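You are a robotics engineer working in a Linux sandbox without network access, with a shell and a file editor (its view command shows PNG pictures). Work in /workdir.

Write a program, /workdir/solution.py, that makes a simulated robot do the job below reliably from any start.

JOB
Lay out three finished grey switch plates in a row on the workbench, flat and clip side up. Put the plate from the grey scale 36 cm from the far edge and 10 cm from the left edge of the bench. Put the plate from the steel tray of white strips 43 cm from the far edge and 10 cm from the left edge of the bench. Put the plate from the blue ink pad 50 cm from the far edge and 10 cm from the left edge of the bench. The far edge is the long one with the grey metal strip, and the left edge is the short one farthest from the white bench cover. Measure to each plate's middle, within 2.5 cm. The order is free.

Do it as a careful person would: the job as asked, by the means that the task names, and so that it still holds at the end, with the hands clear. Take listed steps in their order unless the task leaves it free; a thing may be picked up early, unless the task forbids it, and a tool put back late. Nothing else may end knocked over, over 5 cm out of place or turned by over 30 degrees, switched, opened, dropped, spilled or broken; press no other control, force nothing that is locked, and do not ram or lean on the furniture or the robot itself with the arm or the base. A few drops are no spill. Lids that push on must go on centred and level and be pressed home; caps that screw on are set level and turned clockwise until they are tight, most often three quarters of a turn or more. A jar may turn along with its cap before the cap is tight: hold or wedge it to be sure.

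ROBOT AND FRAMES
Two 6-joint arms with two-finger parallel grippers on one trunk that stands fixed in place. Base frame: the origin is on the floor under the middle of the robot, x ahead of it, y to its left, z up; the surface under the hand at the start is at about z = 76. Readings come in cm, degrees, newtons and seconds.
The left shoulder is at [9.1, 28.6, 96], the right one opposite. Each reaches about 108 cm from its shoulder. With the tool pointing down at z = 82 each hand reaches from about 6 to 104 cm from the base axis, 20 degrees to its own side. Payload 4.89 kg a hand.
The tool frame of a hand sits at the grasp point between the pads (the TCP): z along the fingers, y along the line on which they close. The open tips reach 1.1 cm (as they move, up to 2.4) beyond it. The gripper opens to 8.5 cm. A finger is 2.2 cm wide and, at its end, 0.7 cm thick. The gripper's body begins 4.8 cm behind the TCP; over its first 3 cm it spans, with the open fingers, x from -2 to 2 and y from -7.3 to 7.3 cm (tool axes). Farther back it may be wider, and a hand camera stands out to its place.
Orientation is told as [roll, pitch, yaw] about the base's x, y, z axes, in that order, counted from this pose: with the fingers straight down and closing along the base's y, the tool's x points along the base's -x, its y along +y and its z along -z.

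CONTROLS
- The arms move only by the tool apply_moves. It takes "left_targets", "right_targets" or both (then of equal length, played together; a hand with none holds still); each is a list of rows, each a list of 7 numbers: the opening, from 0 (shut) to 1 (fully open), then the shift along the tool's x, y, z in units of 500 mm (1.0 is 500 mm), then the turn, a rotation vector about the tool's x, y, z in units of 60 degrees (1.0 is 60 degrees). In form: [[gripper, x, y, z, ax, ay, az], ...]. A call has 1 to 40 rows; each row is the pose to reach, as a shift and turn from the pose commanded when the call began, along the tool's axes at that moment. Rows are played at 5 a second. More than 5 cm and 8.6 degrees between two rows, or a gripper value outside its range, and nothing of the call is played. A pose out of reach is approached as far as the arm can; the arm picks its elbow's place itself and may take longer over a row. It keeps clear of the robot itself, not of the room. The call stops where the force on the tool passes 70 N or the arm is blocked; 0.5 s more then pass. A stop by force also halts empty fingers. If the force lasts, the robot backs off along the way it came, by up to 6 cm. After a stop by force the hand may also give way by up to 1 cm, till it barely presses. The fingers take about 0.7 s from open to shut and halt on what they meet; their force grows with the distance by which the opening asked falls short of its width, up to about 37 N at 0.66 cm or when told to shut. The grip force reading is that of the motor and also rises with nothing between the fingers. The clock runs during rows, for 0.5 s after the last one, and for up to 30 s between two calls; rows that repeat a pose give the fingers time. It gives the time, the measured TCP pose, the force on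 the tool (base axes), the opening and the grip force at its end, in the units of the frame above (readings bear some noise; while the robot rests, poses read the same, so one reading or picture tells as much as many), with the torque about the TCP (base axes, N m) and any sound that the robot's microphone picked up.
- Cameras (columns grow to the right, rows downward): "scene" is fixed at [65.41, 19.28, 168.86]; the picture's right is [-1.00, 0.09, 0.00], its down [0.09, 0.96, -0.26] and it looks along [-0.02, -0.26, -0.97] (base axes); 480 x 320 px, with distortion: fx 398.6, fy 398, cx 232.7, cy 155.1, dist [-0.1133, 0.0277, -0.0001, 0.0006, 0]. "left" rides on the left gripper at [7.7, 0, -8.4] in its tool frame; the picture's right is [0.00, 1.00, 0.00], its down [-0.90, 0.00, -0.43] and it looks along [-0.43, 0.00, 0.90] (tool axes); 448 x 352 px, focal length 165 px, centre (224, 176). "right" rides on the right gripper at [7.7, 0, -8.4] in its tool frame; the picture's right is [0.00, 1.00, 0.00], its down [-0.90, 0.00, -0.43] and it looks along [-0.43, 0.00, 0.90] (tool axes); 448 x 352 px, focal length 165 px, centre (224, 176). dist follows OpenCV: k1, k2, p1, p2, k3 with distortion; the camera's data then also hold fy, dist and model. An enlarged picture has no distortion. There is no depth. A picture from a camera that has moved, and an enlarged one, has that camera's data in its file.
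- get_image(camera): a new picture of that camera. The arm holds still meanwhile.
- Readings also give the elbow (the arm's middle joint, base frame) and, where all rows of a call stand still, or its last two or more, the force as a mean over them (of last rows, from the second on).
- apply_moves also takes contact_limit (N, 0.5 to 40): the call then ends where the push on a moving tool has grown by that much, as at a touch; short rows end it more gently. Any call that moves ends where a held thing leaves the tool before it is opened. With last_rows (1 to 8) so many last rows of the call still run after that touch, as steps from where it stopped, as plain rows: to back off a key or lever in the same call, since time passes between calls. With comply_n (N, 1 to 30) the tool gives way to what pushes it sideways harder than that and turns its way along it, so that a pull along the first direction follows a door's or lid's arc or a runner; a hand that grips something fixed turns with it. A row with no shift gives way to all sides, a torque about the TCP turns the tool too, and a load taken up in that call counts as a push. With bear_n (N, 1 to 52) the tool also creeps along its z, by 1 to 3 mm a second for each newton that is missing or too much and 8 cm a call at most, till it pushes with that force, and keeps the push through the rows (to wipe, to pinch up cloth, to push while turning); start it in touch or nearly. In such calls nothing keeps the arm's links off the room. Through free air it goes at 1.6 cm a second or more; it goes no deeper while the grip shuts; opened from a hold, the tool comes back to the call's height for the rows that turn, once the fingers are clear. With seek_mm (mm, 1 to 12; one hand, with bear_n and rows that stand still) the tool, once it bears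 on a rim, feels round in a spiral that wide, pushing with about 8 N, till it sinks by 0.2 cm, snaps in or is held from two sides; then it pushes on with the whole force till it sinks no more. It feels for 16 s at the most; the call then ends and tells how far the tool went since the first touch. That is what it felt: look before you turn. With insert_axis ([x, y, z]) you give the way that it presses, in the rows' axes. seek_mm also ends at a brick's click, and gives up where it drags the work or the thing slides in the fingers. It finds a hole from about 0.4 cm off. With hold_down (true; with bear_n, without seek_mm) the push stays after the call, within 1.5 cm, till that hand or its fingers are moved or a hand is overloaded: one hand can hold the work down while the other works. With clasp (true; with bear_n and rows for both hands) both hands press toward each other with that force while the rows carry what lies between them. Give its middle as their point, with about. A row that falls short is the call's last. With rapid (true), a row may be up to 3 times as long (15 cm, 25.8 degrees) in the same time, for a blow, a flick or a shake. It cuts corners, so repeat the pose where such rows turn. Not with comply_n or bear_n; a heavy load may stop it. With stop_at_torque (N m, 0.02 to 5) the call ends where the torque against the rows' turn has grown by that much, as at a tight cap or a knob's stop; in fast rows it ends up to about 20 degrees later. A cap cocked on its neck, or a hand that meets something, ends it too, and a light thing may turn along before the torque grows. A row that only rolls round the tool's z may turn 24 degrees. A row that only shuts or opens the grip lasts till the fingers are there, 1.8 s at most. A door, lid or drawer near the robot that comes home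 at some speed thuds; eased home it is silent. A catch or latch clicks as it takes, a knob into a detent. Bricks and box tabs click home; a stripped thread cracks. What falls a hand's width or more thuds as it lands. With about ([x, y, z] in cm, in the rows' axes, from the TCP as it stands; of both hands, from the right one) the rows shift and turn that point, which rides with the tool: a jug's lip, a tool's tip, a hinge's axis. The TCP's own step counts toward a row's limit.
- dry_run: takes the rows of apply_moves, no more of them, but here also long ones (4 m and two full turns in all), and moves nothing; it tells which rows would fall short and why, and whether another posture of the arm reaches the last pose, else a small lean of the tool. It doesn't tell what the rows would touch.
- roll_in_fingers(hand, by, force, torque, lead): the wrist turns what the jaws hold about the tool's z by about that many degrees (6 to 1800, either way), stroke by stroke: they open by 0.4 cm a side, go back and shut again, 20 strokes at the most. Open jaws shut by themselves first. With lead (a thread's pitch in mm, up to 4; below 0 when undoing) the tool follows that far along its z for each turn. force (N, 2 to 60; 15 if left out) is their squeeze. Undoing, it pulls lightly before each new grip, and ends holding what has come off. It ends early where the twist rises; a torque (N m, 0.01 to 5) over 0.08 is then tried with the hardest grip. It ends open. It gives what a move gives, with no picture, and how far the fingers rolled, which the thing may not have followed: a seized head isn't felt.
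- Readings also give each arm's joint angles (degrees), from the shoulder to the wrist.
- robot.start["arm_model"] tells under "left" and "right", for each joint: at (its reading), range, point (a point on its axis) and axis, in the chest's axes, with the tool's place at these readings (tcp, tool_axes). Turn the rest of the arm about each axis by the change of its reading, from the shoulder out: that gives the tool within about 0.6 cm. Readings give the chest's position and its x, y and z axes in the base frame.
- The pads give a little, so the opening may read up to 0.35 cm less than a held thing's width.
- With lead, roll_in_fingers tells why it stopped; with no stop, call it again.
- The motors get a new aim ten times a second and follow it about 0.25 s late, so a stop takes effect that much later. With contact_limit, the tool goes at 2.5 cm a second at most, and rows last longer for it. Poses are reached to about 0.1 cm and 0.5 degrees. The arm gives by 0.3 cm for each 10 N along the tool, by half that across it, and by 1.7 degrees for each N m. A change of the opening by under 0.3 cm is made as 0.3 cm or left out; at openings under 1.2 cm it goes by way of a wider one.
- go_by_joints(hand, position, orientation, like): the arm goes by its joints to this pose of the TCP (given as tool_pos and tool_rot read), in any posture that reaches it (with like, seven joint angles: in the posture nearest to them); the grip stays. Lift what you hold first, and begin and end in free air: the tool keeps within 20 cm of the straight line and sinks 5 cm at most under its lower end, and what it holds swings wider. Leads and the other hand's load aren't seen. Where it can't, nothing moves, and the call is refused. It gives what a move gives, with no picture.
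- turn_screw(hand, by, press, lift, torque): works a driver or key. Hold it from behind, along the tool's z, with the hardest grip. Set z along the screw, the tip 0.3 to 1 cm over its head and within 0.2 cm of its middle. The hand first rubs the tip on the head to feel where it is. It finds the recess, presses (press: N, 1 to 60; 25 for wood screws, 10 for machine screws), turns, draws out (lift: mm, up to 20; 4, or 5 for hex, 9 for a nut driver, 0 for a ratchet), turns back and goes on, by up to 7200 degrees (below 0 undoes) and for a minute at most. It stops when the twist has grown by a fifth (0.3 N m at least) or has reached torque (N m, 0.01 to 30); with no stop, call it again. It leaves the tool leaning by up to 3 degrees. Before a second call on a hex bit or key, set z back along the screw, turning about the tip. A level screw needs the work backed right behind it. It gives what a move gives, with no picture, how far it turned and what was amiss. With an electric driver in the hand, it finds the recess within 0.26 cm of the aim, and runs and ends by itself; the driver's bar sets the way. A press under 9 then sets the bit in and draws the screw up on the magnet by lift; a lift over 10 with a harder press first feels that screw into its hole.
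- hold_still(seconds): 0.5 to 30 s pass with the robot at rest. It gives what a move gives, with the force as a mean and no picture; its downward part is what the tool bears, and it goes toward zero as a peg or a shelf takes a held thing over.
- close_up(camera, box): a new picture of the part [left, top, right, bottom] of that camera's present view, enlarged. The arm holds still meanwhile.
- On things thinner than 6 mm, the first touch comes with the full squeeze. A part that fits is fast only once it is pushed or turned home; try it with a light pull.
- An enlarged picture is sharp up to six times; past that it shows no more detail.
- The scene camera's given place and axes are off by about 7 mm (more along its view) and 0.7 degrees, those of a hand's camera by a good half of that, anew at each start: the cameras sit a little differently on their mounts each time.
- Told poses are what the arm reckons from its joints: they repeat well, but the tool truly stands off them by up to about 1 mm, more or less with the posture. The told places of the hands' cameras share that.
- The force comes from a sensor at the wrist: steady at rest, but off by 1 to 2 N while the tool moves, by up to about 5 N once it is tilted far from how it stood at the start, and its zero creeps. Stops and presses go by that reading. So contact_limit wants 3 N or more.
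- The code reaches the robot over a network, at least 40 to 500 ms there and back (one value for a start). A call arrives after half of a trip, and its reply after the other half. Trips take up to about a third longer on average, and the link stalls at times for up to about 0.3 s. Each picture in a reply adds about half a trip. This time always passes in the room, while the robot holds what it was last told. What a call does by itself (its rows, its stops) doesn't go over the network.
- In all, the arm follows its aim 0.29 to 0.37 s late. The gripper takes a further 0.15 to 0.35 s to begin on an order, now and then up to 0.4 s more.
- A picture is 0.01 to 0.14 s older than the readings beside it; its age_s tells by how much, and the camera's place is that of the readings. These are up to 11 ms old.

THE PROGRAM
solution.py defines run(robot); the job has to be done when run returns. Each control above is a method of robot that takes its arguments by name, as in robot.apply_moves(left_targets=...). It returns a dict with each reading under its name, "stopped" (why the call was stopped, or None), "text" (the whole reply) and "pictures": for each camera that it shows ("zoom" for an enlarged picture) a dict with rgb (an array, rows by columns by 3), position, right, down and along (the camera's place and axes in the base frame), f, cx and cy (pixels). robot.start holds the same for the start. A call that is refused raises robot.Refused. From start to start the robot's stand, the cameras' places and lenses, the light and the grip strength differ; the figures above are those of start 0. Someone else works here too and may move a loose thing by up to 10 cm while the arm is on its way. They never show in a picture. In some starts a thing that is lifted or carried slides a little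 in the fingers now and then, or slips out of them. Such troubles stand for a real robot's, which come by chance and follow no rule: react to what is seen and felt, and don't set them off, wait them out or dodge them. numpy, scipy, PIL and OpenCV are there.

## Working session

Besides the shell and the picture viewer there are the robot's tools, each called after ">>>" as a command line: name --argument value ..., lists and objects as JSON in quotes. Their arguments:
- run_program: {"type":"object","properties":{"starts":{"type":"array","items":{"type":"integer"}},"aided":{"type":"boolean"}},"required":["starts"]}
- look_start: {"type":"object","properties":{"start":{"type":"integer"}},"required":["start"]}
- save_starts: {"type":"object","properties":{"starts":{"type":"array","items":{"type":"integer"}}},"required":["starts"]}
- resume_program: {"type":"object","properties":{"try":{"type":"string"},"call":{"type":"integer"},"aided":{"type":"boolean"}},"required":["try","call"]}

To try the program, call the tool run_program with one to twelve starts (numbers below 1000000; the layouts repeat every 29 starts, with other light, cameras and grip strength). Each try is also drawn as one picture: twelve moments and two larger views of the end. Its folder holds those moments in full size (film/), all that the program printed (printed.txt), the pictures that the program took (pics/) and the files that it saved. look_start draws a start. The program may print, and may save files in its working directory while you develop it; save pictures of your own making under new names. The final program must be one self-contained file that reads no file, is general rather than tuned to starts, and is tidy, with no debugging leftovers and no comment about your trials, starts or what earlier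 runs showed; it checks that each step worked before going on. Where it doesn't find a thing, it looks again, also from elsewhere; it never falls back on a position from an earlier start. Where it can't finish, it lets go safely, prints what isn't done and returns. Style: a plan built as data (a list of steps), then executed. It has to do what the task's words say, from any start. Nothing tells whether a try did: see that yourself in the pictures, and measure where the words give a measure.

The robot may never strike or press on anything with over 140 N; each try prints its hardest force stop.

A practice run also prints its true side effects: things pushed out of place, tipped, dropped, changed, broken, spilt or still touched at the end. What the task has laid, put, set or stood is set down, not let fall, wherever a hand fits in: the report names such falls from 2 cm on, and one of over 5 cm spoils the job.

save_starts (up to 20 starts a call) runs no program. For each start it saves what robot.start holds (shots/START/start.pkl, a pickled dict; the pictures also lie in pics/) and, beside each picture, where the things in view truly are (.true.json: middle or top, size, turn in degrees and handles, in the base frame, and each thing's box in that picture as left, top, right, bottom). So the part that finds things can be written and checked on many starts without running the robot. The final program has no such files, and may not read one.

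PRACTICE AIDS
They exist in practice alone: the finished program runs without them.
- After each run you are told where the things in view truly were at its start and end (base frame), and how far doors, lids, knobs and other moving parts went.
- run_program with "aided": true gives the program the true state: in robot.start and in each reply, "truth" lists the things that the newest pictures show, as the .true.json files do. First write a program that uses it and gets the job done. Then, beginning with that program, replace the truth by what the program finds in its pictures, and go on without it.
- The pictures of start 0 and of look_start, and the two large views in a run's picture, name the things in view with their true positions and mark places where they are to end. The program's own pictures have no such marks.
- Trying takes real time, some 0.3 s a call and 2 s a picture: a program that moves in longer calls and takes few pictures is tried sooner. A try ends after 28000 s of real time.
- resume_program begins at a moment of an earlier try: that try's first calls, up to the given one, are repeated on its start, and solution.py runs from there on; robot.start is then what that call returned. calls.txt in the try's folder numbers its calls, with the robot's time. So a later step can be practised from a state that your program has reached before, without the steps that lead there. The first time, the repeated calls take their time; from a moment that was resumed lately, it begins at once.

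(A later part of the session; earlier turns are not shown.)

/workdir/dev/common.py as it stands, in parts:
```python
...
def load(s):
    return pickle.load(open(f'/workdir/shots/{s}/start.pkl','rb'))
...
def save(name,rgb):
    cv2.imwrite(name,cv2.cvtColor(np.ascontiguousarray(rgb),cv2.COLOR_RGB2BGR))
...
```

>>> run_program --starts '[0,1,3,4,6]'

```text
start 0: the program ran to its end; ended at 1239 s after 1287 calls; force stops 0; side effects: done tipped; strip tipped; strip was pushed out of place; picture: runs/012_start0/film.png
truly, at the start (base frame, cm): assembled switch plate middle [91.2, 10.0, 78.0], turned 90.0 degrees; workbench top [80.0, -73.0, 76.0], turned 90.0 degrees; assembled switch plate middle [69.6, -3.0, 77.6], turned 90.0 degrees; assembled switch plate middle [41.0, 5.0, 77.8], turned 90.0 degrees; white plastic strip middle [48.8, 2.8, 77.0], turned 180.0 degrees; ink pad middle [66.0, -3.0, 76.8], turned 90.0 degrees; white plastic strip middle [46.4, 2.5, 77.0], turned 180.0 degrees; fitted contact clip middle [69.6, -2.4, 77.7], turned 90.0 degrees; white plastic strip middle [44.0, 2.8, 77.0], turned 180.0 degrees; white plastic strip middle [41.6, 2.5, 77.0], turned 180.0 degrees; white plastic strip middle [39.2, 2.8, 77.0], turned 180.0 degrees; fitted contact clip middle [41.0, 5.6, 77.9], turned 90.0 degrees; steel tray middle [41.0, 5.0, 77.2], turned 180.0 degrees; white plastic strip middle [36.8, 2.5, 77.0], turned 180.0 degrees; white plastic strip middle [34.4, 2.8, 77.0], turned 180.0 degrees; metal scoop middle [40.0, -45.0, 78.1], turned 90.0 degrees
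truly, at the end (base frame, cm): assembled switch plate middle [73.6, 14.8, 76.2], turned 90.0 degrees; assembled switch plate middle [59.9, 14.8, 76.2], turned 91.0 degrees; metal scoop middle [40.0, -45.0, 78.1], turned 90.0 degrees; fitted contact clip middle [59.8, 15.4, 76.3], turned 91.0 degrees; hand brush middle [37.5, -70.4, 79.9], turned 90.0 degrees; ink pad middle [66.0, -3.0, 76.8], turned 90.0 degrees; digital scale middle [93.0, 10.0, 76.9], turned 90.0 degrees; white plastic strip middle [48.2, 2.8, 77.2], turned -44.0 degrees; steel clip dish middle [63.0, -67.5, 76.5], turned 94.0 degrees; digital scale tare button middle [101.6, 15.5, 77.9], slid to -0.0 (shut 0.0, open 0.2); white plastic strip middle [44.8, 2.7, 77.0], turned 178.0 degrees; white plastic strip middle [42.8, 3.2, 77.0], turned 177.0 degrees; white plastic strip middle [40.3, 3.0, 77.0], turned 177.0 degrees; steel tray middle [39.6, 5.6, 77.2], turned 177.0 degrees; moulded switch plate middle [74.9, -60.5, 76.2], turned -56.0 degrees; white plastic strip middle [37.9, 3.5, 77.0], turned 177.0 degrees
truly, parts that move: digital scale tare button slides from 0 (shut) to 2 (open) mm: -0 at the start, -0 to -0 on the way, -0 at the end
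 fingers missed the plate
Trying again with the plate from the tray: the fingers missed the plate
Trying again with the plate from the tray: the fingers missed the plate
Trying again with the plate from the tray: the fingers missed the plate
Trying again with the plate from the tray: the fingers missed the plate
Trying again with the plate from the tray: the fingers missed the plate
Trying again with the plate from the tray: the fingers missed the plate
Trying again with the plate from the tray: the fingers missed the plate
Trying again with the plate from the tray: the fingers missed the plate
Trying again with the plate from the tray: the fingers missed the plate
Trying again with the plate from the tray: the fingers missed the plate
Trying again with the plate from the tray: the fingers missed the plate
Trying again with the plate from the tray: the fingers missed the plate
Trying again with the plate from the tray: the fingers missed the plate
Trying again with the plate from the tray: the fingers missed the plate
Trying again with the plate from the tray: the fingers missed the plate
Trying again with the plate from the tray: the fingers missed the plate
Trying again with the plate from the tray: the fingers missed the plate
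Trying again with the plate from the tray: the fingers missed the plate
Trying again with the plate from the tray: the fingers missed the plate
Trying again with the plate from the tray: the fingers missed the plate
Trying again with the plate from the tray: the fingers missed the plate
Trying again with the plate from the tray: the fingers missed the plate
Trying again with the plate from the tray: the fingers missed the plate
Trying again with the plate from the tray: the fingers missed the plate
Trying again with the plate from the tray: the fingers missed the plate
Trying again with the plate from the tray: the fingers missed the plate
Trying again with the plate from the tray: the fingers missed the plate
Trying again with the plate from the tray: the fingers missed the plate
Trying again with the plate from the tray: the fingers missed the plate
Trying again with the plate from the tray: the fingers missed the plate
Trying again with the plate from the tray: the fingers missed the plate
Trying again with the plate from the tray: the fingers missed the plate
Not done: check the row (not in its place: the plate from the tray)
cal [0.04, 0.09, -0.61] goals ([73.83, 14.78, 76.0],[66.83, 14.73, 76.0],[59.83, 14.69, 76.0]) 90.375

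start 1: the program ran to its end; ended at 275 s after 289 calls; force stops 0; side effects: none; picture: runs/012_start1/film.png
truly, at the start (base frame, cm): assembled switch plate middle [86.2, 5.0, 78.0], turned 90.0 degrees; assembled switch plate middle [64.6, -8.0, 77.6], turned 90.0 degrees; assembled switch plate middle [36.0, 0.0, 77.8], turned 90.0 degrees; ink pad middle [61.0, -8.0, 76.8], turned 90.0 degrees; white plastic strip middle [43.8, -2.2, 77.0], turned 180.0 degrees; white plastic strip middle [41.4, -2.5, 77.0], turned 180.0 degrees; white plastic strip middle [39.0, -2.2, 77.0], turned 180.0 degrees; white plastic strip middle [36.6, -2.5, 77.0], turned 180.0 degrees; fitted contact clip middle [36.0, 0.6, 77.9], turned 90.0 degrees; white plastic strip middle [34.2, -2.2, 77.0], turned 180.0 degrees; steel tray middle [36.0, 0.0, 77.2], turned 180.0 degrees; white plastic strip middle [31.8, -2.5, 77.0], turned 180.0 degrees; white plastic strip middle [29.4, -2.2, 77.0], turned 180.0 degrees; red plastic bag middle [82.9, -32.2, 77.4]; digital scale middle [88.0, 5.0, 76.9], turned 90.0 degrees
truly, at the end (base frame, cm): assembled switch plate middle [68.8, 9.9, 76.2], turned 90.0 degrees; assembled switch plate middle [54.8, 9.8, 76.2], turned 90.0 degrees; assembled switch plate middle [61.8, 9.9, 76.2], turned 90.0 degrees; fitted contact clip middle [68.8, 10.5, 76.3], turned 90.0 degrees; fitted contact clip middle [61.8, 10.5, 76.3], turned 90.0 degrees; fitted contact clip middle [54.8, 10.4, 76.3], turned 90.0 degrees; ink pad middle [61.0, -8.0, 76.8], turned 90.0 degrees; metal scoop middle [35.0, -50.0, 78.1], turned 90.0 degrees; digital scale middle [88.0, 5.0, 76.9], turned 90.0 degrees; white plastic strip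 middle [43.8, -2.3, 77.0], turned 180.0 degrees; hand brush middle [32.5, -75.4, 79.9], turned 90.0 degrees; white plastic strip middle [41.5, -2.6, 77.0], turned 180.0 degrees; digital scale tare button middle [96.6, 10.5, 77.9], slid to -0.0 (shut 0.0, open 0.2); white plastic strip middle [39.1, -2.2, 77.0], turned 180.0 degrees; steel clip dish middle [58.0, -72.5, 76.5], turned 94.0 degrees; white plastic strip middle [36.7, -2.5, 77.0], turned 180.0 degrees
truly, parts that move: digital scale tare button slides from 0 (shut) to 2 (open) mm: -0 at the start, -0 to -0 on the way, -0 at the end
DROP scale [-9.1  2.5  0. ]
Trying again with the plate from the scale: forced
DROP tray [8.8 3.7 0. ]
Trying again with the plate from the tray: forced
Trying again with the plate from the tray: the fingers missed the plate
Trying again with the plate from the tray: something is under the fingers
Trying again with the plate from the tray: something is under the fingers
Trying again with the plate from the ink pad: stopped in row 5 (left hand): the held thing left the tool; the commanded pose is now the measured one
cal [0.15, -0.13, 0.34] goals ([68.88, 9.89, 76.0],[61.88, 9.84, 76.0],[54.88, 9.8, 76.0]) 90.375

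start 3: the program ran to its end; ended at 345 s after 273 calls; force stops 0; side effects: none; picture: runs/012_start3/film.png
truly, at the start (base frame, cm): assembled switch plate middle [91.2, 10.0, 78.0], turned 90.0 degrees; assembled switch plate middle [69.6, -3.0, 77.6], turned 90.0 degrees; assembled switch plate middle [41.0, 5.0, 77.8], turned 90.0 degrees; white plastic strip middle [48.8, 2.8, 77.0], turned 180.0 degrees; ink pad middle [66.0, -3.0, 76.8], turned 90.0 degrees; white plastic strip middle [46.4, 2.5, 77.0], turned 180.0 degrees; fitted contact clip middle [69.6, -2.4, 77.7], turned 90.0 degrees; white plastic strip middle [44.0, 2.8, 77.0], turned 180.0 degrees; white plastic strip middle [41.6, 2.5, 77.0], turned 180.0 degrees; white plastic strip middle [39.2, 2.8, 77.0], turned 180.0 degrees; fitted contact clip middle [41.0, 5.6, 77.9], turned 90.0 degrees; steel tray middle [41.0, 5.0, 77.2], turned 180.0 degrees; white plastic strip middle [36.8, 2.5, 77.0], turned 180.0 degrees; white plastic strip middle [34.4, 2.8, 77.0], turned 180.0 degrees; metal scoop middle [40.0, -45.0, 78.1], turned 90.0 degrees; red plastic bag middle [87.9, -27.2, 77.4]
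truly, at the end (base frame, cm): assembled switch plate middle [74.0, 14.9, 76.2], turned 89.0 degrees; assembled switch plate middle [60.1, 15.0, 76.2], turned -90.0 degrees; assembled switch plate middle [67.1, 14.9, 76.2], turned 90.0 degrees; fitted contact clip middle [74.0, 15.6, 76.3], turned 89.0 degrees; fitted contact clip middle [67.1, 15.5, 76.3], turned 90.0 degrees; fitted contact clip middle [60.1, 14.3, 76.3], turned -90.0 degrees; metal scoop middle [40.0, -45.0, 78.1], turned 90.0 degrees; ink pad middle [66.0, -3.0, 76.8], turned 90.0 degrees; hand brush middle [37.5, -70.4, 79.9], turned 90.0 degrees; digital scale middle [93.0, 10.0, 76.9], turned 90.0 degrees; white plastic strip middle [48.8, 2.8, 77.0], turned -180.0 degrees; white plastic strip middle [46.4, 2.5, 77.0], turned -180.0 degrees; digital scale tare button middle [101.6, 15.5, 77.9], slid to -0.0 (shut 0.0, open 0.2); white plastic strip middle [44.0, 2.8, 77.0], turned -180.0 degrees; steel clip dish middle [63.0, -67.5, 76.5], turned 94.0 degrees; white plastic strip middle [41.6, 2.5, 77.0], turned 180.0 degrees
truly, parts that move: digital scale tare button slides from 0 (shut) to 2 (open) mm: -0 at the start, -0 to -0 on the way, -0 at the end; pliers handle turns from 0 (shut) to 17 (open) degrees: 0 at the start, 0 to 0 on the way, 0 at the end
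DROP scale [-8.5  2.5  0. ]
Trying again with the plate from the scale: forced
DROP tray [10.2  3.7  0. ]
Trying again with the plate from the tray: forced
Trying again with the plate from the tray: something is under the fingers
Trying again with the plate from the tray: stopped in row 13 (left hand): the held thing left the tool; the commanded pose is now the measured one
DROP ink pad [-2.5  5.9  0. ]
Trying again with the plate from the ink pad: forced
Trying again with the plate from the ink pad: the fingers missed the plate
cal [0.39, -0.03, -0.41] goals ([73.99, 14.79, 76.0],[66.99, 14.85, 76.0],[59.99, 14.91, 76.0]) 89.5

start 4: the program ran to its end; ended at 299 s after 307 calls; force stops 0; side effects: none; picture: runs/012_start4/film.png
truly, at the start (base frame, cm): assembled switch plate middle [86.2, 5.0, 78.0], turned 90.0 degrees; workbench top [75.0, -78.0, 76.0], turned 90.0 degrees; assembled switch plate middle [64.6, -8.0, 77.6], turned 90.0 degrees; assembled switch plate middle [36.0, 0.0, 77.8], turned 90.0 degrees; ink pad middle [61.0, -8.0, 76.8], turned 90.0 degrees; white plastic strip middle [43.8, -2.2, 77.0], turned 180.0 degrees; white plastic strip middle [41.4, -2.5, 77.0], turned 180.0 degrees; white plastic strip middle [39.0, -2.2, 77.0], turned 180.0 degrees; white plastic strip middle [36.6, -2.5, 77.0], turned 180.0 degrees; fitted contact clip middle [36.0, 0.6, 77.9], turned 90.0 degrees; white plastic strip middle [34.2, -2.2, 77.0], turned 180.0 degrees; steel tray middle [36.0, 0.0, 77.2], turned 180.0 degrees; white plastic strip middle [31.8, -2.5, 77.0], turned 180.0 degrees; white plastic strip middle [29.4, -2.2, 77.0], turned 180.0 degrees; red plastic bag middle [82.9, -32.2, 77.4]
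truly, at the end (base frame, cm): assembled switch plate middle [69.0, 10.1, 76.2], turned 90.0 degrees; workbench top [75.0, -78.0, 76.0], turned 90.0 degrees; assembled switch plate middle [55.2, 10.0, 76.2], turned 90.0 degrees; assembled switch plate middle [62.0, 10.1, 76.2], turned 90.0 degrees; fitted contact clip middle [69.0, 10.7, 76.3], turned 90.0 degrees; fitted contact clip middle [62.0, 10.7, 76.3], turned 90.0 degrees; fitted contact clip middle [55.2, 10.7, 76.3], turned 90.0 degrees; ink pad middle [61.0, -8.0, 76.8], turned 90.0 degrees; metal scoop middle [35.0, -50.0, 78.1], turned 90.0 degrees; digital scale middle [88.0, 5.0, 76.9], turned 90.0 degrees; white plastic strip middle [43.8, -2.2, 77.0], turned 180.0 degrees; hand brush middle [32.5, -75.4, 79.9], turned 90.0 degrees; white plastic strip middle [41.4, -2.5, 77.0], turned 180.0 degrees; digital scale tare button middle [96.6, 10.5, 77.9], slid to -0.0 (shut 0.0, open 0.2); white plastic strip middle [39.0, -2.2, 77.0], turned 180.0 degrees; steel clip dish middle [58.0, -72.5, 76.5], turned 94.0 degrees
truly, parts that move: digital scale tare button slides from 0 (shut) to 2 (open) mm: -0 at the start, -0 to -0 on the way, -0 at the end
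DROP scale [-8.7  2.5  0. ]
Trying again with the plate from the scale: forced
Trying again with the plate from the scale: stopped in row 5 (left hand): the held thing left the tool; the commanded pose is now the measured one
Trying again with the plate from the scale: stopped in row 4 (left hand): the held thing left the tool; the commanded pose is now the measured one
DROP tray [10.3  3.7  0. ]
Trying again with the plate from the tray: forced
Trying again with the plate from the tray: something is under the fingers
Trying again with the plate from the tray: something is under the fingers
Trying again with the plate from the ink pad: stopped in row 5 (left hand): the held thing left the tool; the commanded pose is now the measured one
cal [0.09, -0.29, 0.53] goals ([69.02, 10.06, 76.0],[62.02, 10.07, 76.0],[55.02, 10.09, 76.0]) 89.875

start 6: the program ran to its end; ended at 230 s after 202 calls; force stops 0; side effects: none; picture: runs/012_start6/film.png
truly, at the start (base frame, cm): assembled switch plate middle [91.2, 10.0, 78.0], turned 90.0 degrees; workbench top [80.0, -73.0, 76.0], turned 90.0 degrees; assembled switch plate middle [69.6, -3.0, 77.6], turned 90.0 degrees; assembled switch plate middle [41.0, 5.0, 77.8], turned 90.0 degrees; ink pad middle [66.0, -3.0, 76.8], turned 90.0 degrees; white plastic strip middle [48.8, 2.8, 77.0], turned -180.0 degrees; white plastic strip middle [46.4, 2.5, 77.0], turned -180.0 degrees; white plastic strip middle [44.0, 2.8, 77.0], turned -180.0 degrees; red plastic bag middle [87.9, -27.1, 77.4]; white plastic strip middle [41.6, 2.5, 77.0], turned -180.0 degrees; white plastic strip middle [39.2, 2.8, 77.0], turned -180.0 degrees; fitted contact clip middle [41.0, 5.6, 77.9], turned 90.0 degrees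; steel tray middle [41.0, 5.0, 77.2], turned -180.0 degrees; white plastic strip middle [36.8, 2.5, 77.0], turned -180.0 degrees; white plastic strip middle [34.4, 2.8, 77.0], turned -180.0 degrees; metal scoop middle [40.0, -45.0, 78.1], turned 90.0 degrees
truly, at the end (base frame, cm): assembled switch plate middle [73.9, 14.8, 76.2], turned 89.0 degrees; workbench top [80.0, -73.0, 76.0], turned 90.0 degrees; assembled switch plate middle [60.2, 14.6, 76.2], turned 89.0 degrees; assembled switch plate middle [66.5, 14.5, 76.2], turned 89.0 degrees; fitted contact clip middle [73.9, 15.4, 76.3], turned 89.0 degrees; fitted contact clip middle [66.6, 15.2, 76.3], turned 89.0 degrees; fitted contact clip middle [60.2, 15.2, 76.3], turned 89.0 degrees; metal scoop middle [40.0, -45.0, 78.1], turned 90.0 degrees; ink pad middle [66.0, -3.0, 76.8], turned 90.0 degrees; hand brush middle [37.5, -70.4, 79.9], turned 90.0 degrees; digital scale middle [93.0, 10.0, 76.9], turned 90.0 degrees; white plastic strip middle [48.8, 2.8, 77.0], turned -180.0 degrees; white plastic strip middle [46.4, 2.5, 77.0], turned -180.0 degrees; digital scale tare button middle [101.6, 15.5, 77.9], slid to -0.0 (shut 0.0, open 0.2); white plastic strip middle [44.0, 2.8, 77.0], turned -180.0 degrees; steel clip dish middle [63.0, -67.5, 76.5], turned 94.0 degrees
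truly, parts that move: digital scale tare button slides from 0 (shut) to 2 (open) mm: -0 at the start, -0 to -0 on the way, -0 at the end
DROP scale [-8.4  2.5  0. ]
Trying again with the plate from the scale: forced
Trying again with the plate from the tray: stopped in row 6 (left hand): the held thing left the tool; the commanded pose is now the measured one
Trying again with the plate from the tray: stopped in row 10 (left hand): the held thing left the tool; the commanded pose is now the measured one
DROP ink pad [-2.5  6.2  0. ]
Trying again with the plate from the ink pad: forced
Trying again with the plate from the ink pad: something is under the fingers
Trying again with the plate from the ink pad: stopped in row 7 (left hand): the held thing left the tool; the commanded pose is now the measured one
cal [0.16, 0.41, -0.23] goals ([74.06, 14.8, 76.0],[67.06, 14.84, 76.0],[60.06, 14.89, 76.0]) 89.625
```

```bash
cd /workdir; grep "locate\|feel_down\|set_gap\|pick_up\|!!" runs/012_start0/notes.txt | sed -n 14,90p | cut -c1-185
```

```text
88.0 locate(scale) -> P([73.78, 14.72, 76.53],90,clip) @[81.5, 14.91, 82.45] [0.1, 0.3, 0.3] o=5.49 F=[-1.1, -0.5, -0.7] 
95.4 locate(tray) -> P([41.09, 4.94, 77.99],90,clip) @[48.76, 4.78, 84.08] [0.1, 0.0, -0.1] o=5.49 F=[-0.6, -0.7, -0.3] 
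101.7 feel_down(77.49) -> 77.58 @[41.05, 4.99, 79.62] [0.1, 0.0, -0.1] o=5.49 F=[-1.2, -0.7, 0.1] stopped in row 16 (left hand): the force on the to
105.1 set_gap(2.80) -> None @[41.13, 4.9, 79.93] [-0.4, 0.0, -0.1] o=3.72 F=[-0.7, 0.1, 0.3] 
106.5 pick_up(P([41.09, 4.94, 77.99],90,clip),False,0.00,(0,-8,-16,-24,-32,-40)) -> (0.00,0,[0.04, 0.0, 2.19]) @[41.06, 4.98, 82.05] [0.1, 0.0, -0.1] o=3.72 F=[0.1, -0.8, -0.8] 
109.9 set_gap(5.50) -> None @[49.84, 8.68, 82.0] [0.1, 0.0, 0.4] o=5.49 F=[-0.4, -0.3, 0.0] 
110.9 set_gap(5.50) -> None @[49.84, 8.68, 82.0] [0.1, 0.0, 0.4] o=5.49 F=[-0.6, -0.4, 0.4] 
117.1 locate(tray) -> P([49.44, 8.64, 78.12],86,clip) @[57.34, 8.95, 84.47] [-0.2, 0.1, 2.7] o=5.49 F=[-0.8, -0.8, 0.2] 
124.3 feel_down(77.62) -> 78.38 @[49.49, 8.62, 80.42] [0.1, 0.3, -4.0] o=5.49 F=[0.1, -1.6, 0.4] stopped in row 2 (left hand): the force on the too
127.1 set_gap(2.80) -> None @[49.46, 8.63, 80.74] [0.1, -0.2, -4.0] o=2.79 F=[0.0, -1.0, 0.4] 
pick_up(P([49.44, 8.64, 78.12],86,clip),False,0.00,(0,-8,-16,-24,-32,-40)) !! the fingers missed the plate
128.7 set_gap(4.59) -> None @[49.46, 8.63, 80.75] [0.1, -0.2, -4.0] o=4.59 F=[0.0, -0.9, 0.2] 
135.1 locate(tray) -> P([49.44, 8.58, 77.97],86,clip) @[57.37, 8.88, 84.51] [0.1, 0.1, 2.9] o=5.49 F=[-0.2, -1.4, 0.1] 
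142.9 feel_down(77.47) -> 77.58 @[49.5, 8.58, 79.92] [0.0, -0.1, 85.7] o=3.47 F=[-0.3, 0.0, 1.0] stopped in row 15 (left hand): the force on the to
149.9 set_gap(0.80) -> None @[49.4, 8.57, 80.2] [0.3, -0.3, 86.8] o=1.95 F=[1.0, -2.1, 2.4] 
151.3 pick_up(P([49.44, 8.58, 77.97],86,clip),True,0.00,(0,-8,-16,-24,-32,-40)) -> (86.00,0,[-0.0, -0.0, 2.47]) @[49.45, 8.59, 81.93] [-0.1, 0.3, 85.3] o=0.78 F=[-0.6, -0.9, -0.7] 
152.8 set_gap(2.58) -> None @[49.45, 8.59, 81.93] [-0.1, 0.3, 85.3] o=2.57 F=[-0.6, -0.8, -0.6] 
162.4 locate(tray) -> P([49.16, 8.68, 78.25],88,edge) @[56.87, 8.13, 84.76] [-0.2, -0.1, -2.4] o=5.49 F=[-0.2, -0.2, -0.1] 
170.3 feel_down(76.55) -> 78.06 @[48.74, 8.69, 80.31] [0.0, -14.8, -2.6] o=5.49 F=[-0.9, 0.3, 1.2] stopped in row 2 (left hand): the force on the too
173.2 set_gap(2.80) -> None @[48.73, 8.68, 80.71] [0.0, -14.9, -2.1] o=2.79 F=[-1.0, 0.5, 1.3] 
pick_up(P([49.16, 8.68, 78.25],88,edge),False,0.00,(-15)) !! the fingers missed the plate
174.6 set_gap(4.59) -> None @[48.73, 8.68, 80.71] [0.0, -14.9, -2.1] o=4.59 F=[-0.6, 0.2, 1.1] 
182.9 locate(tray) -> P([49.11, 8.7, 78.3],87,edge) @[56.88, 8.4, 84.72] [0.2, 0.1, -2.1] o=5.49 F=[-0.6, -1.4, 0.6] 
190.0 feel_down(76.60) -> 78.39 @[49.16, 8.61, 80.44] [0.1, -0.4, -2.6] o=5.49 F=[-0.6, -1.1, 0.5] stopped in row 2 (left hand): the force on the too
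192.8 set_gap(2.80) -> None @[49.06, 8.68, 80.81] [-0.1, 0.1, -2.6] o=2.79 F=[0.4, -0.1, 0.1] 
pick_up(P([49.11, 8.7, 78.3],87,edge),False,0.00,(0,-8,-16,-24,-32,-40)) !! the fingers missed the plate
194.4 set_gap(4.59) -> None @[49.06, 8.68, 80.81] [-0.1, 0.1, -2.6] o=4.59 F=[0.3, -0.2, 0.1] 
202.5 locate(tray) -> P([49.14, 8.69, 78.33],88,edge) @[56.87, 8.34, 84.81] [0.3, 0.0, -2.3] o=5.49 F=[-0.7, -1.3, 0.2] 
209.7 feel_down(76.63) -> 78.40 @[49.92, 8.62, 80.44] [-0.2, 0.0, -2.3] o=5.49 F=[-0.3, -1.0, 0.9] stopped in row 2 (left hand): the force on the too
212.2 set_gap(2.80) -> None @[49.82, 8.72, 80.79] [0.2, -0.1, -2.3] o=2.79 F=[-0.1, -1.1, 0.9] 
pick_up(P([49.14, 8.69, 78.33],88,edge),False,0.70,(0,-8,-16,-24,-32,-40)) !! the fingers missed the plate
213.9 set_gap(4.59) -> None @[49.82, 8.72, 80.79] [0.2, -0.1, -2.3] o=4.59 F=[0.0, -0.9, -0.3] 
222.4 locate(tray) -> P([49.12, 8.67, 78.28],88,edge) @[56.93, 8.36, 84.71] [0.0, -0.1, -1.3] o=5.49 F=[-0.6, -0.1, 0.6] 
229.8 feel_down(76.58) -> 78.36 @[48.38, 8.7, 80.4] [0.0, -0.1, -2.2] o=5.52 F=[0.2, -1.1, 1.5] stopped in row 2 (left hand): the force on the too
232.6 set_gap(2.80) -> None @[48.49, 8.69, 80.78] [0.0, -0.1, -2.7] o=2.79 F=[0.0, -0.2, 2.1] 
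pick_up(P([49.12, 8.67, 78.28],88,edge),False,-0.70,(0,-8,-16,-24,-32,-40)) !! the fingers missed the plate
234.0 set_gap(4.59) -> None @[48.49, 8.69, 80.78] [0.0, -0.1, -2.7] o=4.59 F=[-0.2, -0.3, 0.8] 
242.1 locate(tray) -> P([49.15, 8.69, 78.27],88,edge) @[56.84, 8.37, 84.81] [0.0, 0.2, -1.4] o=5.49 F=[-0.7, -0.9, 0.5] 
249.2 feel_down(76.57) -> 78.38 @[50.29, 8.59, 80.42] [-0.1, -0.3, -2.4] o=5.52 F=[-0.2, -1.2, 0.7] stopped in row 2 (left hand): the force on the too
252.0 set_gap(2.80) -> None @[50.2, 8.72, 80.78] [-0.1, 0.2, -2.4] o=2.79 F=[-0.5, -1.8, 2.1] 
pick_up(P([49.15, 8.69, 78.27],88,edge),False,1.10,(0,-8,-16,-24,-32,-40)) !! the fingers missed the plate
253.3 set_gap(4.59) -> None @[50.2, 8.73, 80.78] [-0.1, 0.2, -2.4] o=4.59 F=[-0.3, -1.7, 0.7] 
261.5 locate(tray) -> P([49.15, 8.69, 78.33],88,edge) @[56.83, 8.17, 84.66] [-0.1, 0.3, -2.4] o=5.52 F=[0.0, -0.8, 0.1] 
269.1 feel_down(76.63) -> 78.07 @[48.14, 8.66, 80.11] [-0.1, -0.3, -1.9] o=5.52 F=[-0.2, 0.1, 0.5] stopped in row 2 (left hand): the force on the too
271.9 set_gap(2.80) -> None @[48.05, 8.78, 80.52] [-0.1, 0.2, -1.9] o=2.79 F=[0.0, -1.0, 0.7] 
pick_up(P([49.15, 8.69, 78.33],88,edge),False,-1.10,(0,-8,-16,-24,-32,-40)) !! the fingers missed the plate
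273.2 set_gap(4.59) -> None @[48.05, 8.78, 80.52] [-0.1, 0.2, -1.9] o=4.59 F=[-0.1, -0.8, 0.8] 
281.5 locate(tray) -> P([49.14, 8.69, 78.28],88,edge) @[56.85, 8.37, 84.74] [0.2, 0.0, -1.3] o=5.52 F=[-0.2, -1.4, 0.5] 
288.5 feel_down(76.58) -> 78.39 @[50.26, 8.72, 80.42] [0.1, 0.0, -2.4] o=5.52 F=[-0.1, -1.0, 0.6] stopped in row 2 (left hand): the force on the too
291.1 set_gap(2.80) -> None @[50.24, 8.56, 80.79] [0.1, 0.0, -2.4] o=2.79 F=[-0.9, -1.4, 0.8] 
pick_up(P([49.14, 8.69, 78.28],88,edge),False,1.10,(0,-8,-16,-24,-32,-40)) !! the fingers missed the plate
292.5 set_gap(4.59) -> None @[50.24, 8.56, 80.79] [0.1, 0.0, -2.4] o=4.59 F=[-0.6, -1.1, 0.3] 
300.8 locate(tray) -> P([49.14, 8.68, 78.29],87,edge) @[56.92, 8.27, 84.86] [0.1, -0.3, -2.2] o=5.52 F=[-0.2, -0.6, 1.2] 
308.2 feel_down(76.59) -> 78.09 @[47.97, 8.68, 80.13] [0.1, 0.2, -2.7] o=5.52 F=[-0.1, 0.0, 1.1] stopped in row 2 (left hand): the force on the too
311.1 set_gap(2.80) -> None @[48.1, 8.78, 80.51] [-0.4, -0.2, -2.7] o=2.79 F=[-0.1, -1.2, 1.3] 
pick_up(P([49.14, 8.68, 78.29],87,edge),False,-1.10,(0,-8,-16,-24,-32,-40)) !! the fingers missed the plate
312.4 set_gap(4.59) -> None @[48.1, 8.78, 80.5] [-0.4, -0.2, -2.7] o=4.59 F=[-0.6, -1.4, 0.7] 
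320.7 locate(tray) -> P([49.17, 8.7, 78.28],87,edge) @[56.82, 8.42, 84.74] [0.2, 0.2, -2.0] o=5.52 F=[0.3, -0.7, 0.0] 
327.7 feel_down(76.58) -> 78.38 @[49.15, 8.63, 80.41] [0.1, 0.2, -2.7] o=5.52 F=[-0.2, -1.3, 0.8] stopped in row 2 (left hand): the force on the too
330.4 set_gap(2.80) -> None @[49.12, 8.76, 80.79] [0.1, -0.3, -3.2] o=2.85 F=[-0.8, -1.1, 0.6] 
pick_up(P([49.17, 8.7, 78.28],87,edge),False,0.00,(0,-8,-16,-24,-32,-40)) !! the fingers missed the plate
331.8 set_gap(4.65) -> None @[49.13, 8.76, 80.79] [0.1, -0.3, -3.2] o=4.65 F=[-0.9, -0.6, 0.4] 
339.9 locate(tray) -> P([49.14, 8.69, 78.23],88,edge) @[56.77, 8.28, 84.79] [0.1, 0.1, -2.6] o=5.52 F=[-1.1, -0.5, 1.1] 
346.9 feel_down(76.53) -> 78.40 @[49.21, 8.61, 80.43] [0.1, 0.1, -2.6] o=5.52 F=[-0.2, -0.9, 0.4] stopped in row 2 (left hand): the force on the too
349.5 set_gap(2.80) -> None @[49.08, 8.7, 80.79] [-0.1, -0.1, -2.4] o=2.85 F=[0.4, -1.2, 1.4] 
pick_up(P([49.14, 8.69, 78.23],88,edge),False,0.00,(0,-8,-16,-24,-32,-40)) !! the fingers missed the plate
350.9 set_gap(4.65) -> None @[49.08, 8.7, 80.78] [-0.1, -0.1, -2.4] o=4.65 F=[-0.2, -1.1, 1.1] 
359.4 locate(tray) -> P([49.12, 8.68, 78.38],88,edge) @[56.85, 8.34, 84.64] [0.3, -0.1, -2.1] o=5.52 F=[-0.7, -1.3, 0.3] 
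366.6 feel_down(76.68) -> 78.39 @[49.87, 8.66, 80.42] [-0.2, 0.0, -2.6] o=5.52 F=[0.2, -0.8, 0.0] stopped in row 2 (left hand): the force on the too
369.1 set_gap(2.80) -> None @[49.77, 8.64, 80.79] [0.2, -0.1, -2.6] o=2.85 F=[-0.1, -1.6, 1.4] 
pick_up(P([49.12, 8.68, 78.38],88,edge),False,0.70,(0,-8,-16,-24,-32,-40)) !! the fingers missed the plate
370.6 set_gap(4.65) -> None @[49.77, 8.65, 80.79] [0.2, -0.1, -2.6] o=4.65 F=[0.1, -1.2, 0.5] 
378.9 locate(tray) -> P([49.15, 8.68, 78.23],88,edge) @[56.75, 8.22, 84.75] [-0.3, 0.1, -2.5] o=5.52 F=[0.4, -0.6, 0.4] 
386.1 feel_down(76.53) -> 78.39 @[48.52, 8.64, 80.42] [0.2, 0.0, -2.4] o=5.52 F=[-0.2, -0.8, 0.1] stopped in row 2 (left hand): the force on the too
388.9 set_gap(2.80) -> None @[48.51, 8.72, 80.81] [0.2, 0.0, -2.5] o=2.85 F=[0.1, -0.3, 0.4] 
pick_up(P([49.15, 8.68, 78.23],88,edge),False,-0.70,(0,-8,-16,-24,-32,-40)) !! the fingers missed the plate
390.3 set_gap(4.65) -> None @[48.51, 8.72, 80.81] [0.2, 0.0, -2.5] o=4.65 F=[-0.1, -0.4, 0.2] 
```

View /workdir/runs/012_start0/film.png

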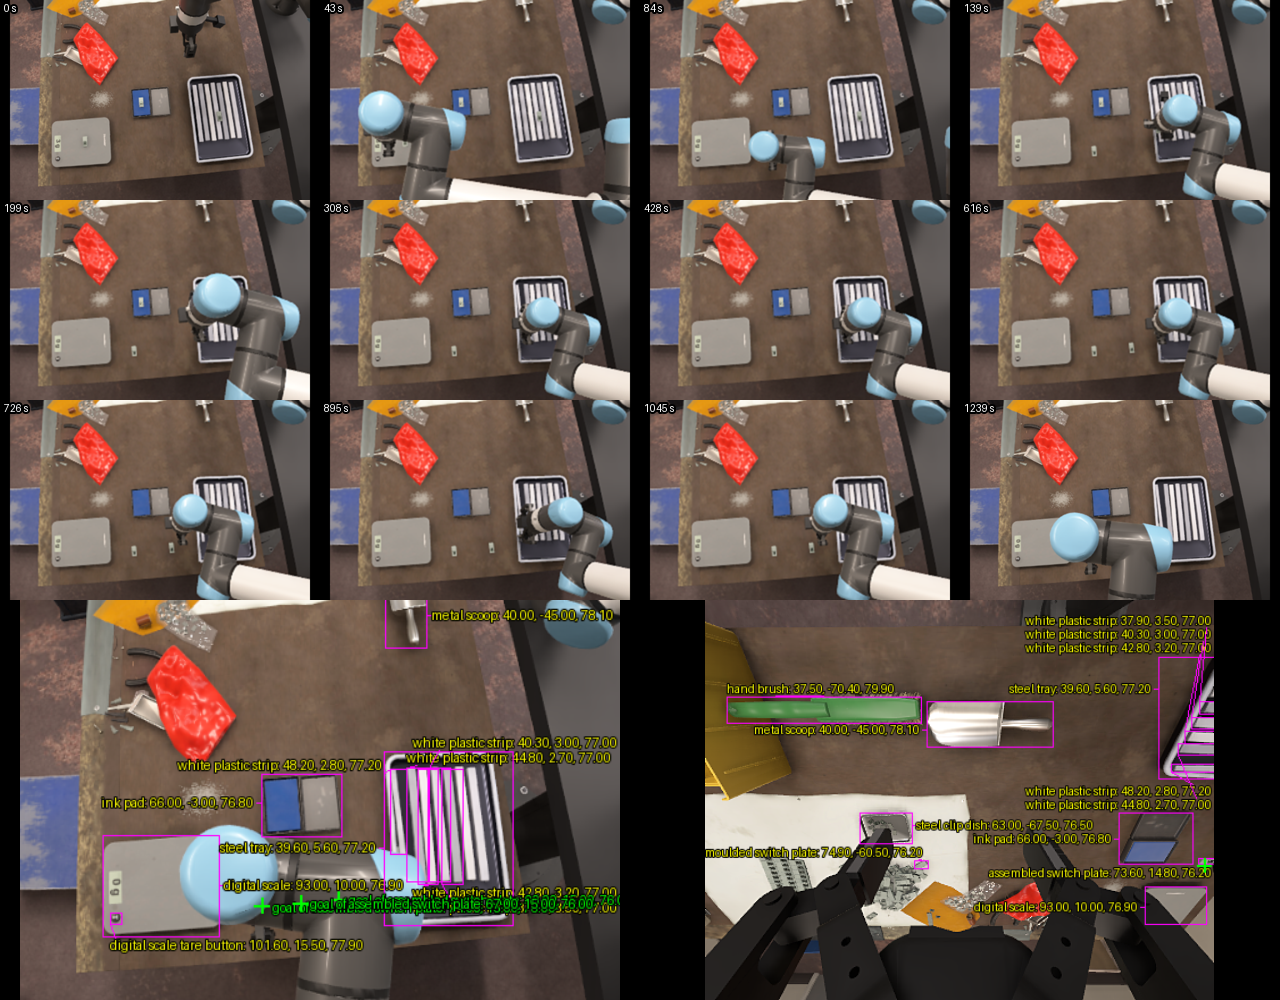

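```bash
cd /workdir && grep "locate(tray\|feel_down\|pick_up\|!!" runs/012_start1/notes.txt | sed -n 8,30p | cut -c1-150; echo; grep "pick_up" runs/012_start0/notes.txt | sed -n 20,48p | cut -c1-150 | awk 'NR%2'
```

```text
90.6 pick_up(P([36.0, 0.01, 77.94],90,clip),False,0.00,(0,-8,-16,-24,-32,-40)) -> (0.00,0,[-0.07, -0.0, 2.25]) @[36.0, -0.04, 81.98] [0.0, 0.0, 0.1] o
100.8 locate(tray) -> P([45.17, 3.78, 77.78],90,edge) @[53.01, 3.78, 84.2] [0.1, -0.1, 0.1] o=5.49 F=[0.1, 0.3, 0.4] 
107.1 feel_down(76.08) -> 77.94 @[44.68, 3.76, 80.19] [0.0, -14.9, -0.2] o=5.49 F=[0.5, -0.2, 0.4] stopped in row 2 (left hand): the force on the too
pick_up(P([45.17, 3.78, 77.78],90,edge),False,0.00,(-15)) !! the fingers missed the plate
117.3 locate(tray) -> P([45.18, 3.73, 77.7],90,edge) @[52.96, 3.79, 84.31] [0.1, 0.1, 0.2] o=5.49 F=[0.2, 0.2, 0.5] 
123.3 feel_down(76.00) -> 78.33 @[45.14, 3.78, 80.37] [0.1, 0.0, -0.3] o=5.49 F=[0.4, 0.2, 1.4] stopped in row 3 (left hand): the force on the too
pick_up(P([45.18, 3.73, 77.7],90,edge),False,0.00,(0,-8,-16,-24,-32,-40)) !! something is under the fingers
130.5 locate(tray) -> P([45.19, 3.74, 77.7],90,edge) @[52.95, 3.68, 84.22] [0.0, -0.1, 0.2] o=5.49 F=[-0.3, 0.5, 0.5] 
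136.4 feel_down(76.00) -> 78.34 @[45.92, 3.76, 80.38] [0.1, 0.3, -0.3] o=5.49 F=[0.2, 0.6, 1.8] stopped in row 2 (left hand): the force on the too
pick_up(P([45.19, 3.74, 77.7],90,edge),False,0.70,(0,-8,-16,-24,-32,-40)) !! something is under the fingers
143.6 locate(tray) -> P([45.21, 3.74, 77.87],90,edge) @[53.05, 3.7, 84.18] [-0.1, -0.3, 0.1] o=5.49 F=[0.1, 0.1, 0.5] 
150.7 feel_down(76.17) -> 77.55 @[44.56, 3.71, 79.59] [0.3, -0.1, -0.3] o=5.49 F=[0.4, 0.0, 1.1] stopped in row 2 (left hand): the force on the too
155.2 pick_up(P([45.21, 3.74, 77.87],90,edge),False,-0.70,(0,-8,-16,-24,-32,-40)) -> (0.00,0,[-0.77, 0.0, 2.89]) @[44.55, 3.77, 82.03] [0.4, 0.0, 0.1]
161.2 feel_down(76.00) -> 77.20 @[54.1, 9.71, 79.52] [-0.2, -0.1, 0.1] o=3.69 F=[-0.2, -0.3, 0.8] stopped in row 2 (left hand): the force on the too
165.4 locate(tray) -> P([55.34, 9.69, 76.46],90,back) @[62.59, 9.86, 82.49] [-0.1, 0.2, 0.6] o=5.49 F=[-0.2, 0.0, 0.1] 
171.2 feel_down(76.00) -> 75.94 @[54.47, 9.66, 78.25] [0.1, -30.1, -0.1] o=5.49 F=[0.1, -0.6, -0.1] stopped in row 15 (left hand): the force on the to
175.3 pick_up(P([55.34, 9.69, 76.46],90,back),False,0.00,(-30)) -> (0.00,-30,[0.41, -0.0, 2.45]) @[54.43, 9.74, 82.08] [0.1, -30.1, -0.1] o=3.69 F=[0.
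182.6 feel_down(76.00) -> 75.99 @[57.15, 9.84, 78.22] [-0.1, 55.0, 0.2] o=3.69 F=[-0.3, 0.7, 2.6] stopped in row 18 (left hand): the force on the to
189.2 locate(tray) -> P([55.06, 9.8, 77.59],90,edge) @[62.64, 9.97, 83.45] [0.1, 0.0, 1.9] o=5.49 F=[-0.3, 0.1, -0.2] 
195.8 feel_down(76.00) -> 75.95 @[54.67, 9.87, 78.2] [0.0, -15.2, -0.3] o=5.49 F=[-0.3, -0.7, 0.7] stopped in row 20 (left hand): the force on the to
200.5 pick_up(P([55.06, 9.8, 77.59],90,edge),False,0.00,(-15)) -> (0.00,-15,[0.0, -0.0, 1.83]) @[54.7, 9.78, 82.02] [0.1, -14.6, -0.3] o=3.69 F=[0.1, 
206.8 feel_down(76.00) -> 75.97 @[55.9, 9.83, 78.5] [-0.1, 34.8, 0.4] o=3.69 F=[0.1, 0.1, 1.4] stopped in row 17 (left hand): the force on the to
211.2 locate(tray) -> P([55.38, 9.75, 76.5],94,clip) @[62.59, 9.85, 82.45] [0.1, 0.0, 0.4] o=5.49 F=[0.1, 0.3, 0.5] 

pick_up(P([49.14, 8.68, 78.31],88,edge),False,1.10,(0,-8,-16,-24,-32,-40)) !! the fingers missed the plate
pick_up(P([67.22, 4.67, 76.53],120,clip),False,0.00,(0,-8,-16,-24,-32,-40)) !! something is under the fingers
pick_up(P([49.14, 8.67, 78.24],87,edge),False,0.00,(-15)) !! the fingers missed the plate
pick_up(P([49.14, 8.67, 78.29],88,edge),False,0.70,(0,-8,-16,-24,-32,-40)) !! the fingers missed the plate
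pick_up(P([49.15, 8.67, 78.31],87,edge),False,1.10,(0,-8,-16,-24,-32,-40)) !! the fingers missed the plate
pick_up(P([49.15, 8.63, 78.27],87,edge),False,1.10,(0,-8,-16,-24,-32,-40)) !! the fingers missed the plate
pick_up(P([49.14, 8.63, 78.31],88,edge),False,0.00,(0,-8,-16,-24,-32,-40)) !! the fingers missed the plate
pick_up(P([49.15, 8.63, 78.26],87,edge),False,0.70,(0,-8,-16,-24,-32,-40)) !! the fingers missed the plate
pick_up(P([49.2, 8.59, 78.32],89,edge),False,1.10,(0,-8,-16,-24,-32,-40)) !! the fingers missed the plate
pick_up(P([49.17, 8.62, 78.23],87,edge),False,1.10,(0,-8,-16,-24,-32,-40)) !! the fingers missed the plate
pick_up(P([49.19, 8.59, 78.24],88,edge),False,0.00,(0,-8,-16,-24,-32,-40)) !! the fingers missed the plate
pick_up(P([49.18, 8.55, 78.26],87,edge),False,0.00,(-15)) !! the fingers missed the plate
pick_up(P([49.25, 8.73, 78.27],88,edge),False,0.70,(0,-8,-16,-24,-32,-40)) !! the fingers missed the plate
pick_up(P([49.24, 8.72, 78.27],87,edge),False,1.10,(0,-8,-16,-24,-32,-40)) !! the fingers missed the plate
pick_up(P([49.24, 8.69, 78.25],87,edge),False,1.10,(0,-8,-16,-24,-32,-40)) !! the fingers missed the plate
```

```bash
cd /workdir && cat > dev/near.py <<'E'
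import glob,json,numpy as np
from PIL import Image
def near(run,pos,kind,tol=1.5):
    out=[]
    for f in sorted(glob.glob(f'/workdir/runs/{run}/pics/*_{kind}.json')):
        p=json.load(open(f))['position']
        if np.linalg.norm(np.array(p)-pos)<tol: out.append(f[:-4]+'png')
    return out
def sheet(sel,n=3,s=1):
    w,h=int(448*s),int(352*s)
    im=Image.new('RGB',(w*n,h*((len(sel)+n-1)//n)))
    for i,f in enumerate(sel): im.paste(Image.open(f).resize((w,h)),((i%n)*w,(i//n)*h))
    im.save('/workdir/dev/a.png'); print([f.split('/')[-1] for f in sel])
E
cd dev && python3 - <<'E'
from near import *
a=near('012_start0',[49.3,8.6,93],'zoom'); b=near('012_start1',[45,3.7,93],'zoom')
print(len(a),len(b))
sheet([a[0],a[5],a[22],a[-1],b[0],b[-1]])
E
```

```text
54 7
['1012_zoom.png', '1119_zoom.png', '252_zoom.png', '991_zoom.png', '140_zoom.png', '209_zoom.png']
```

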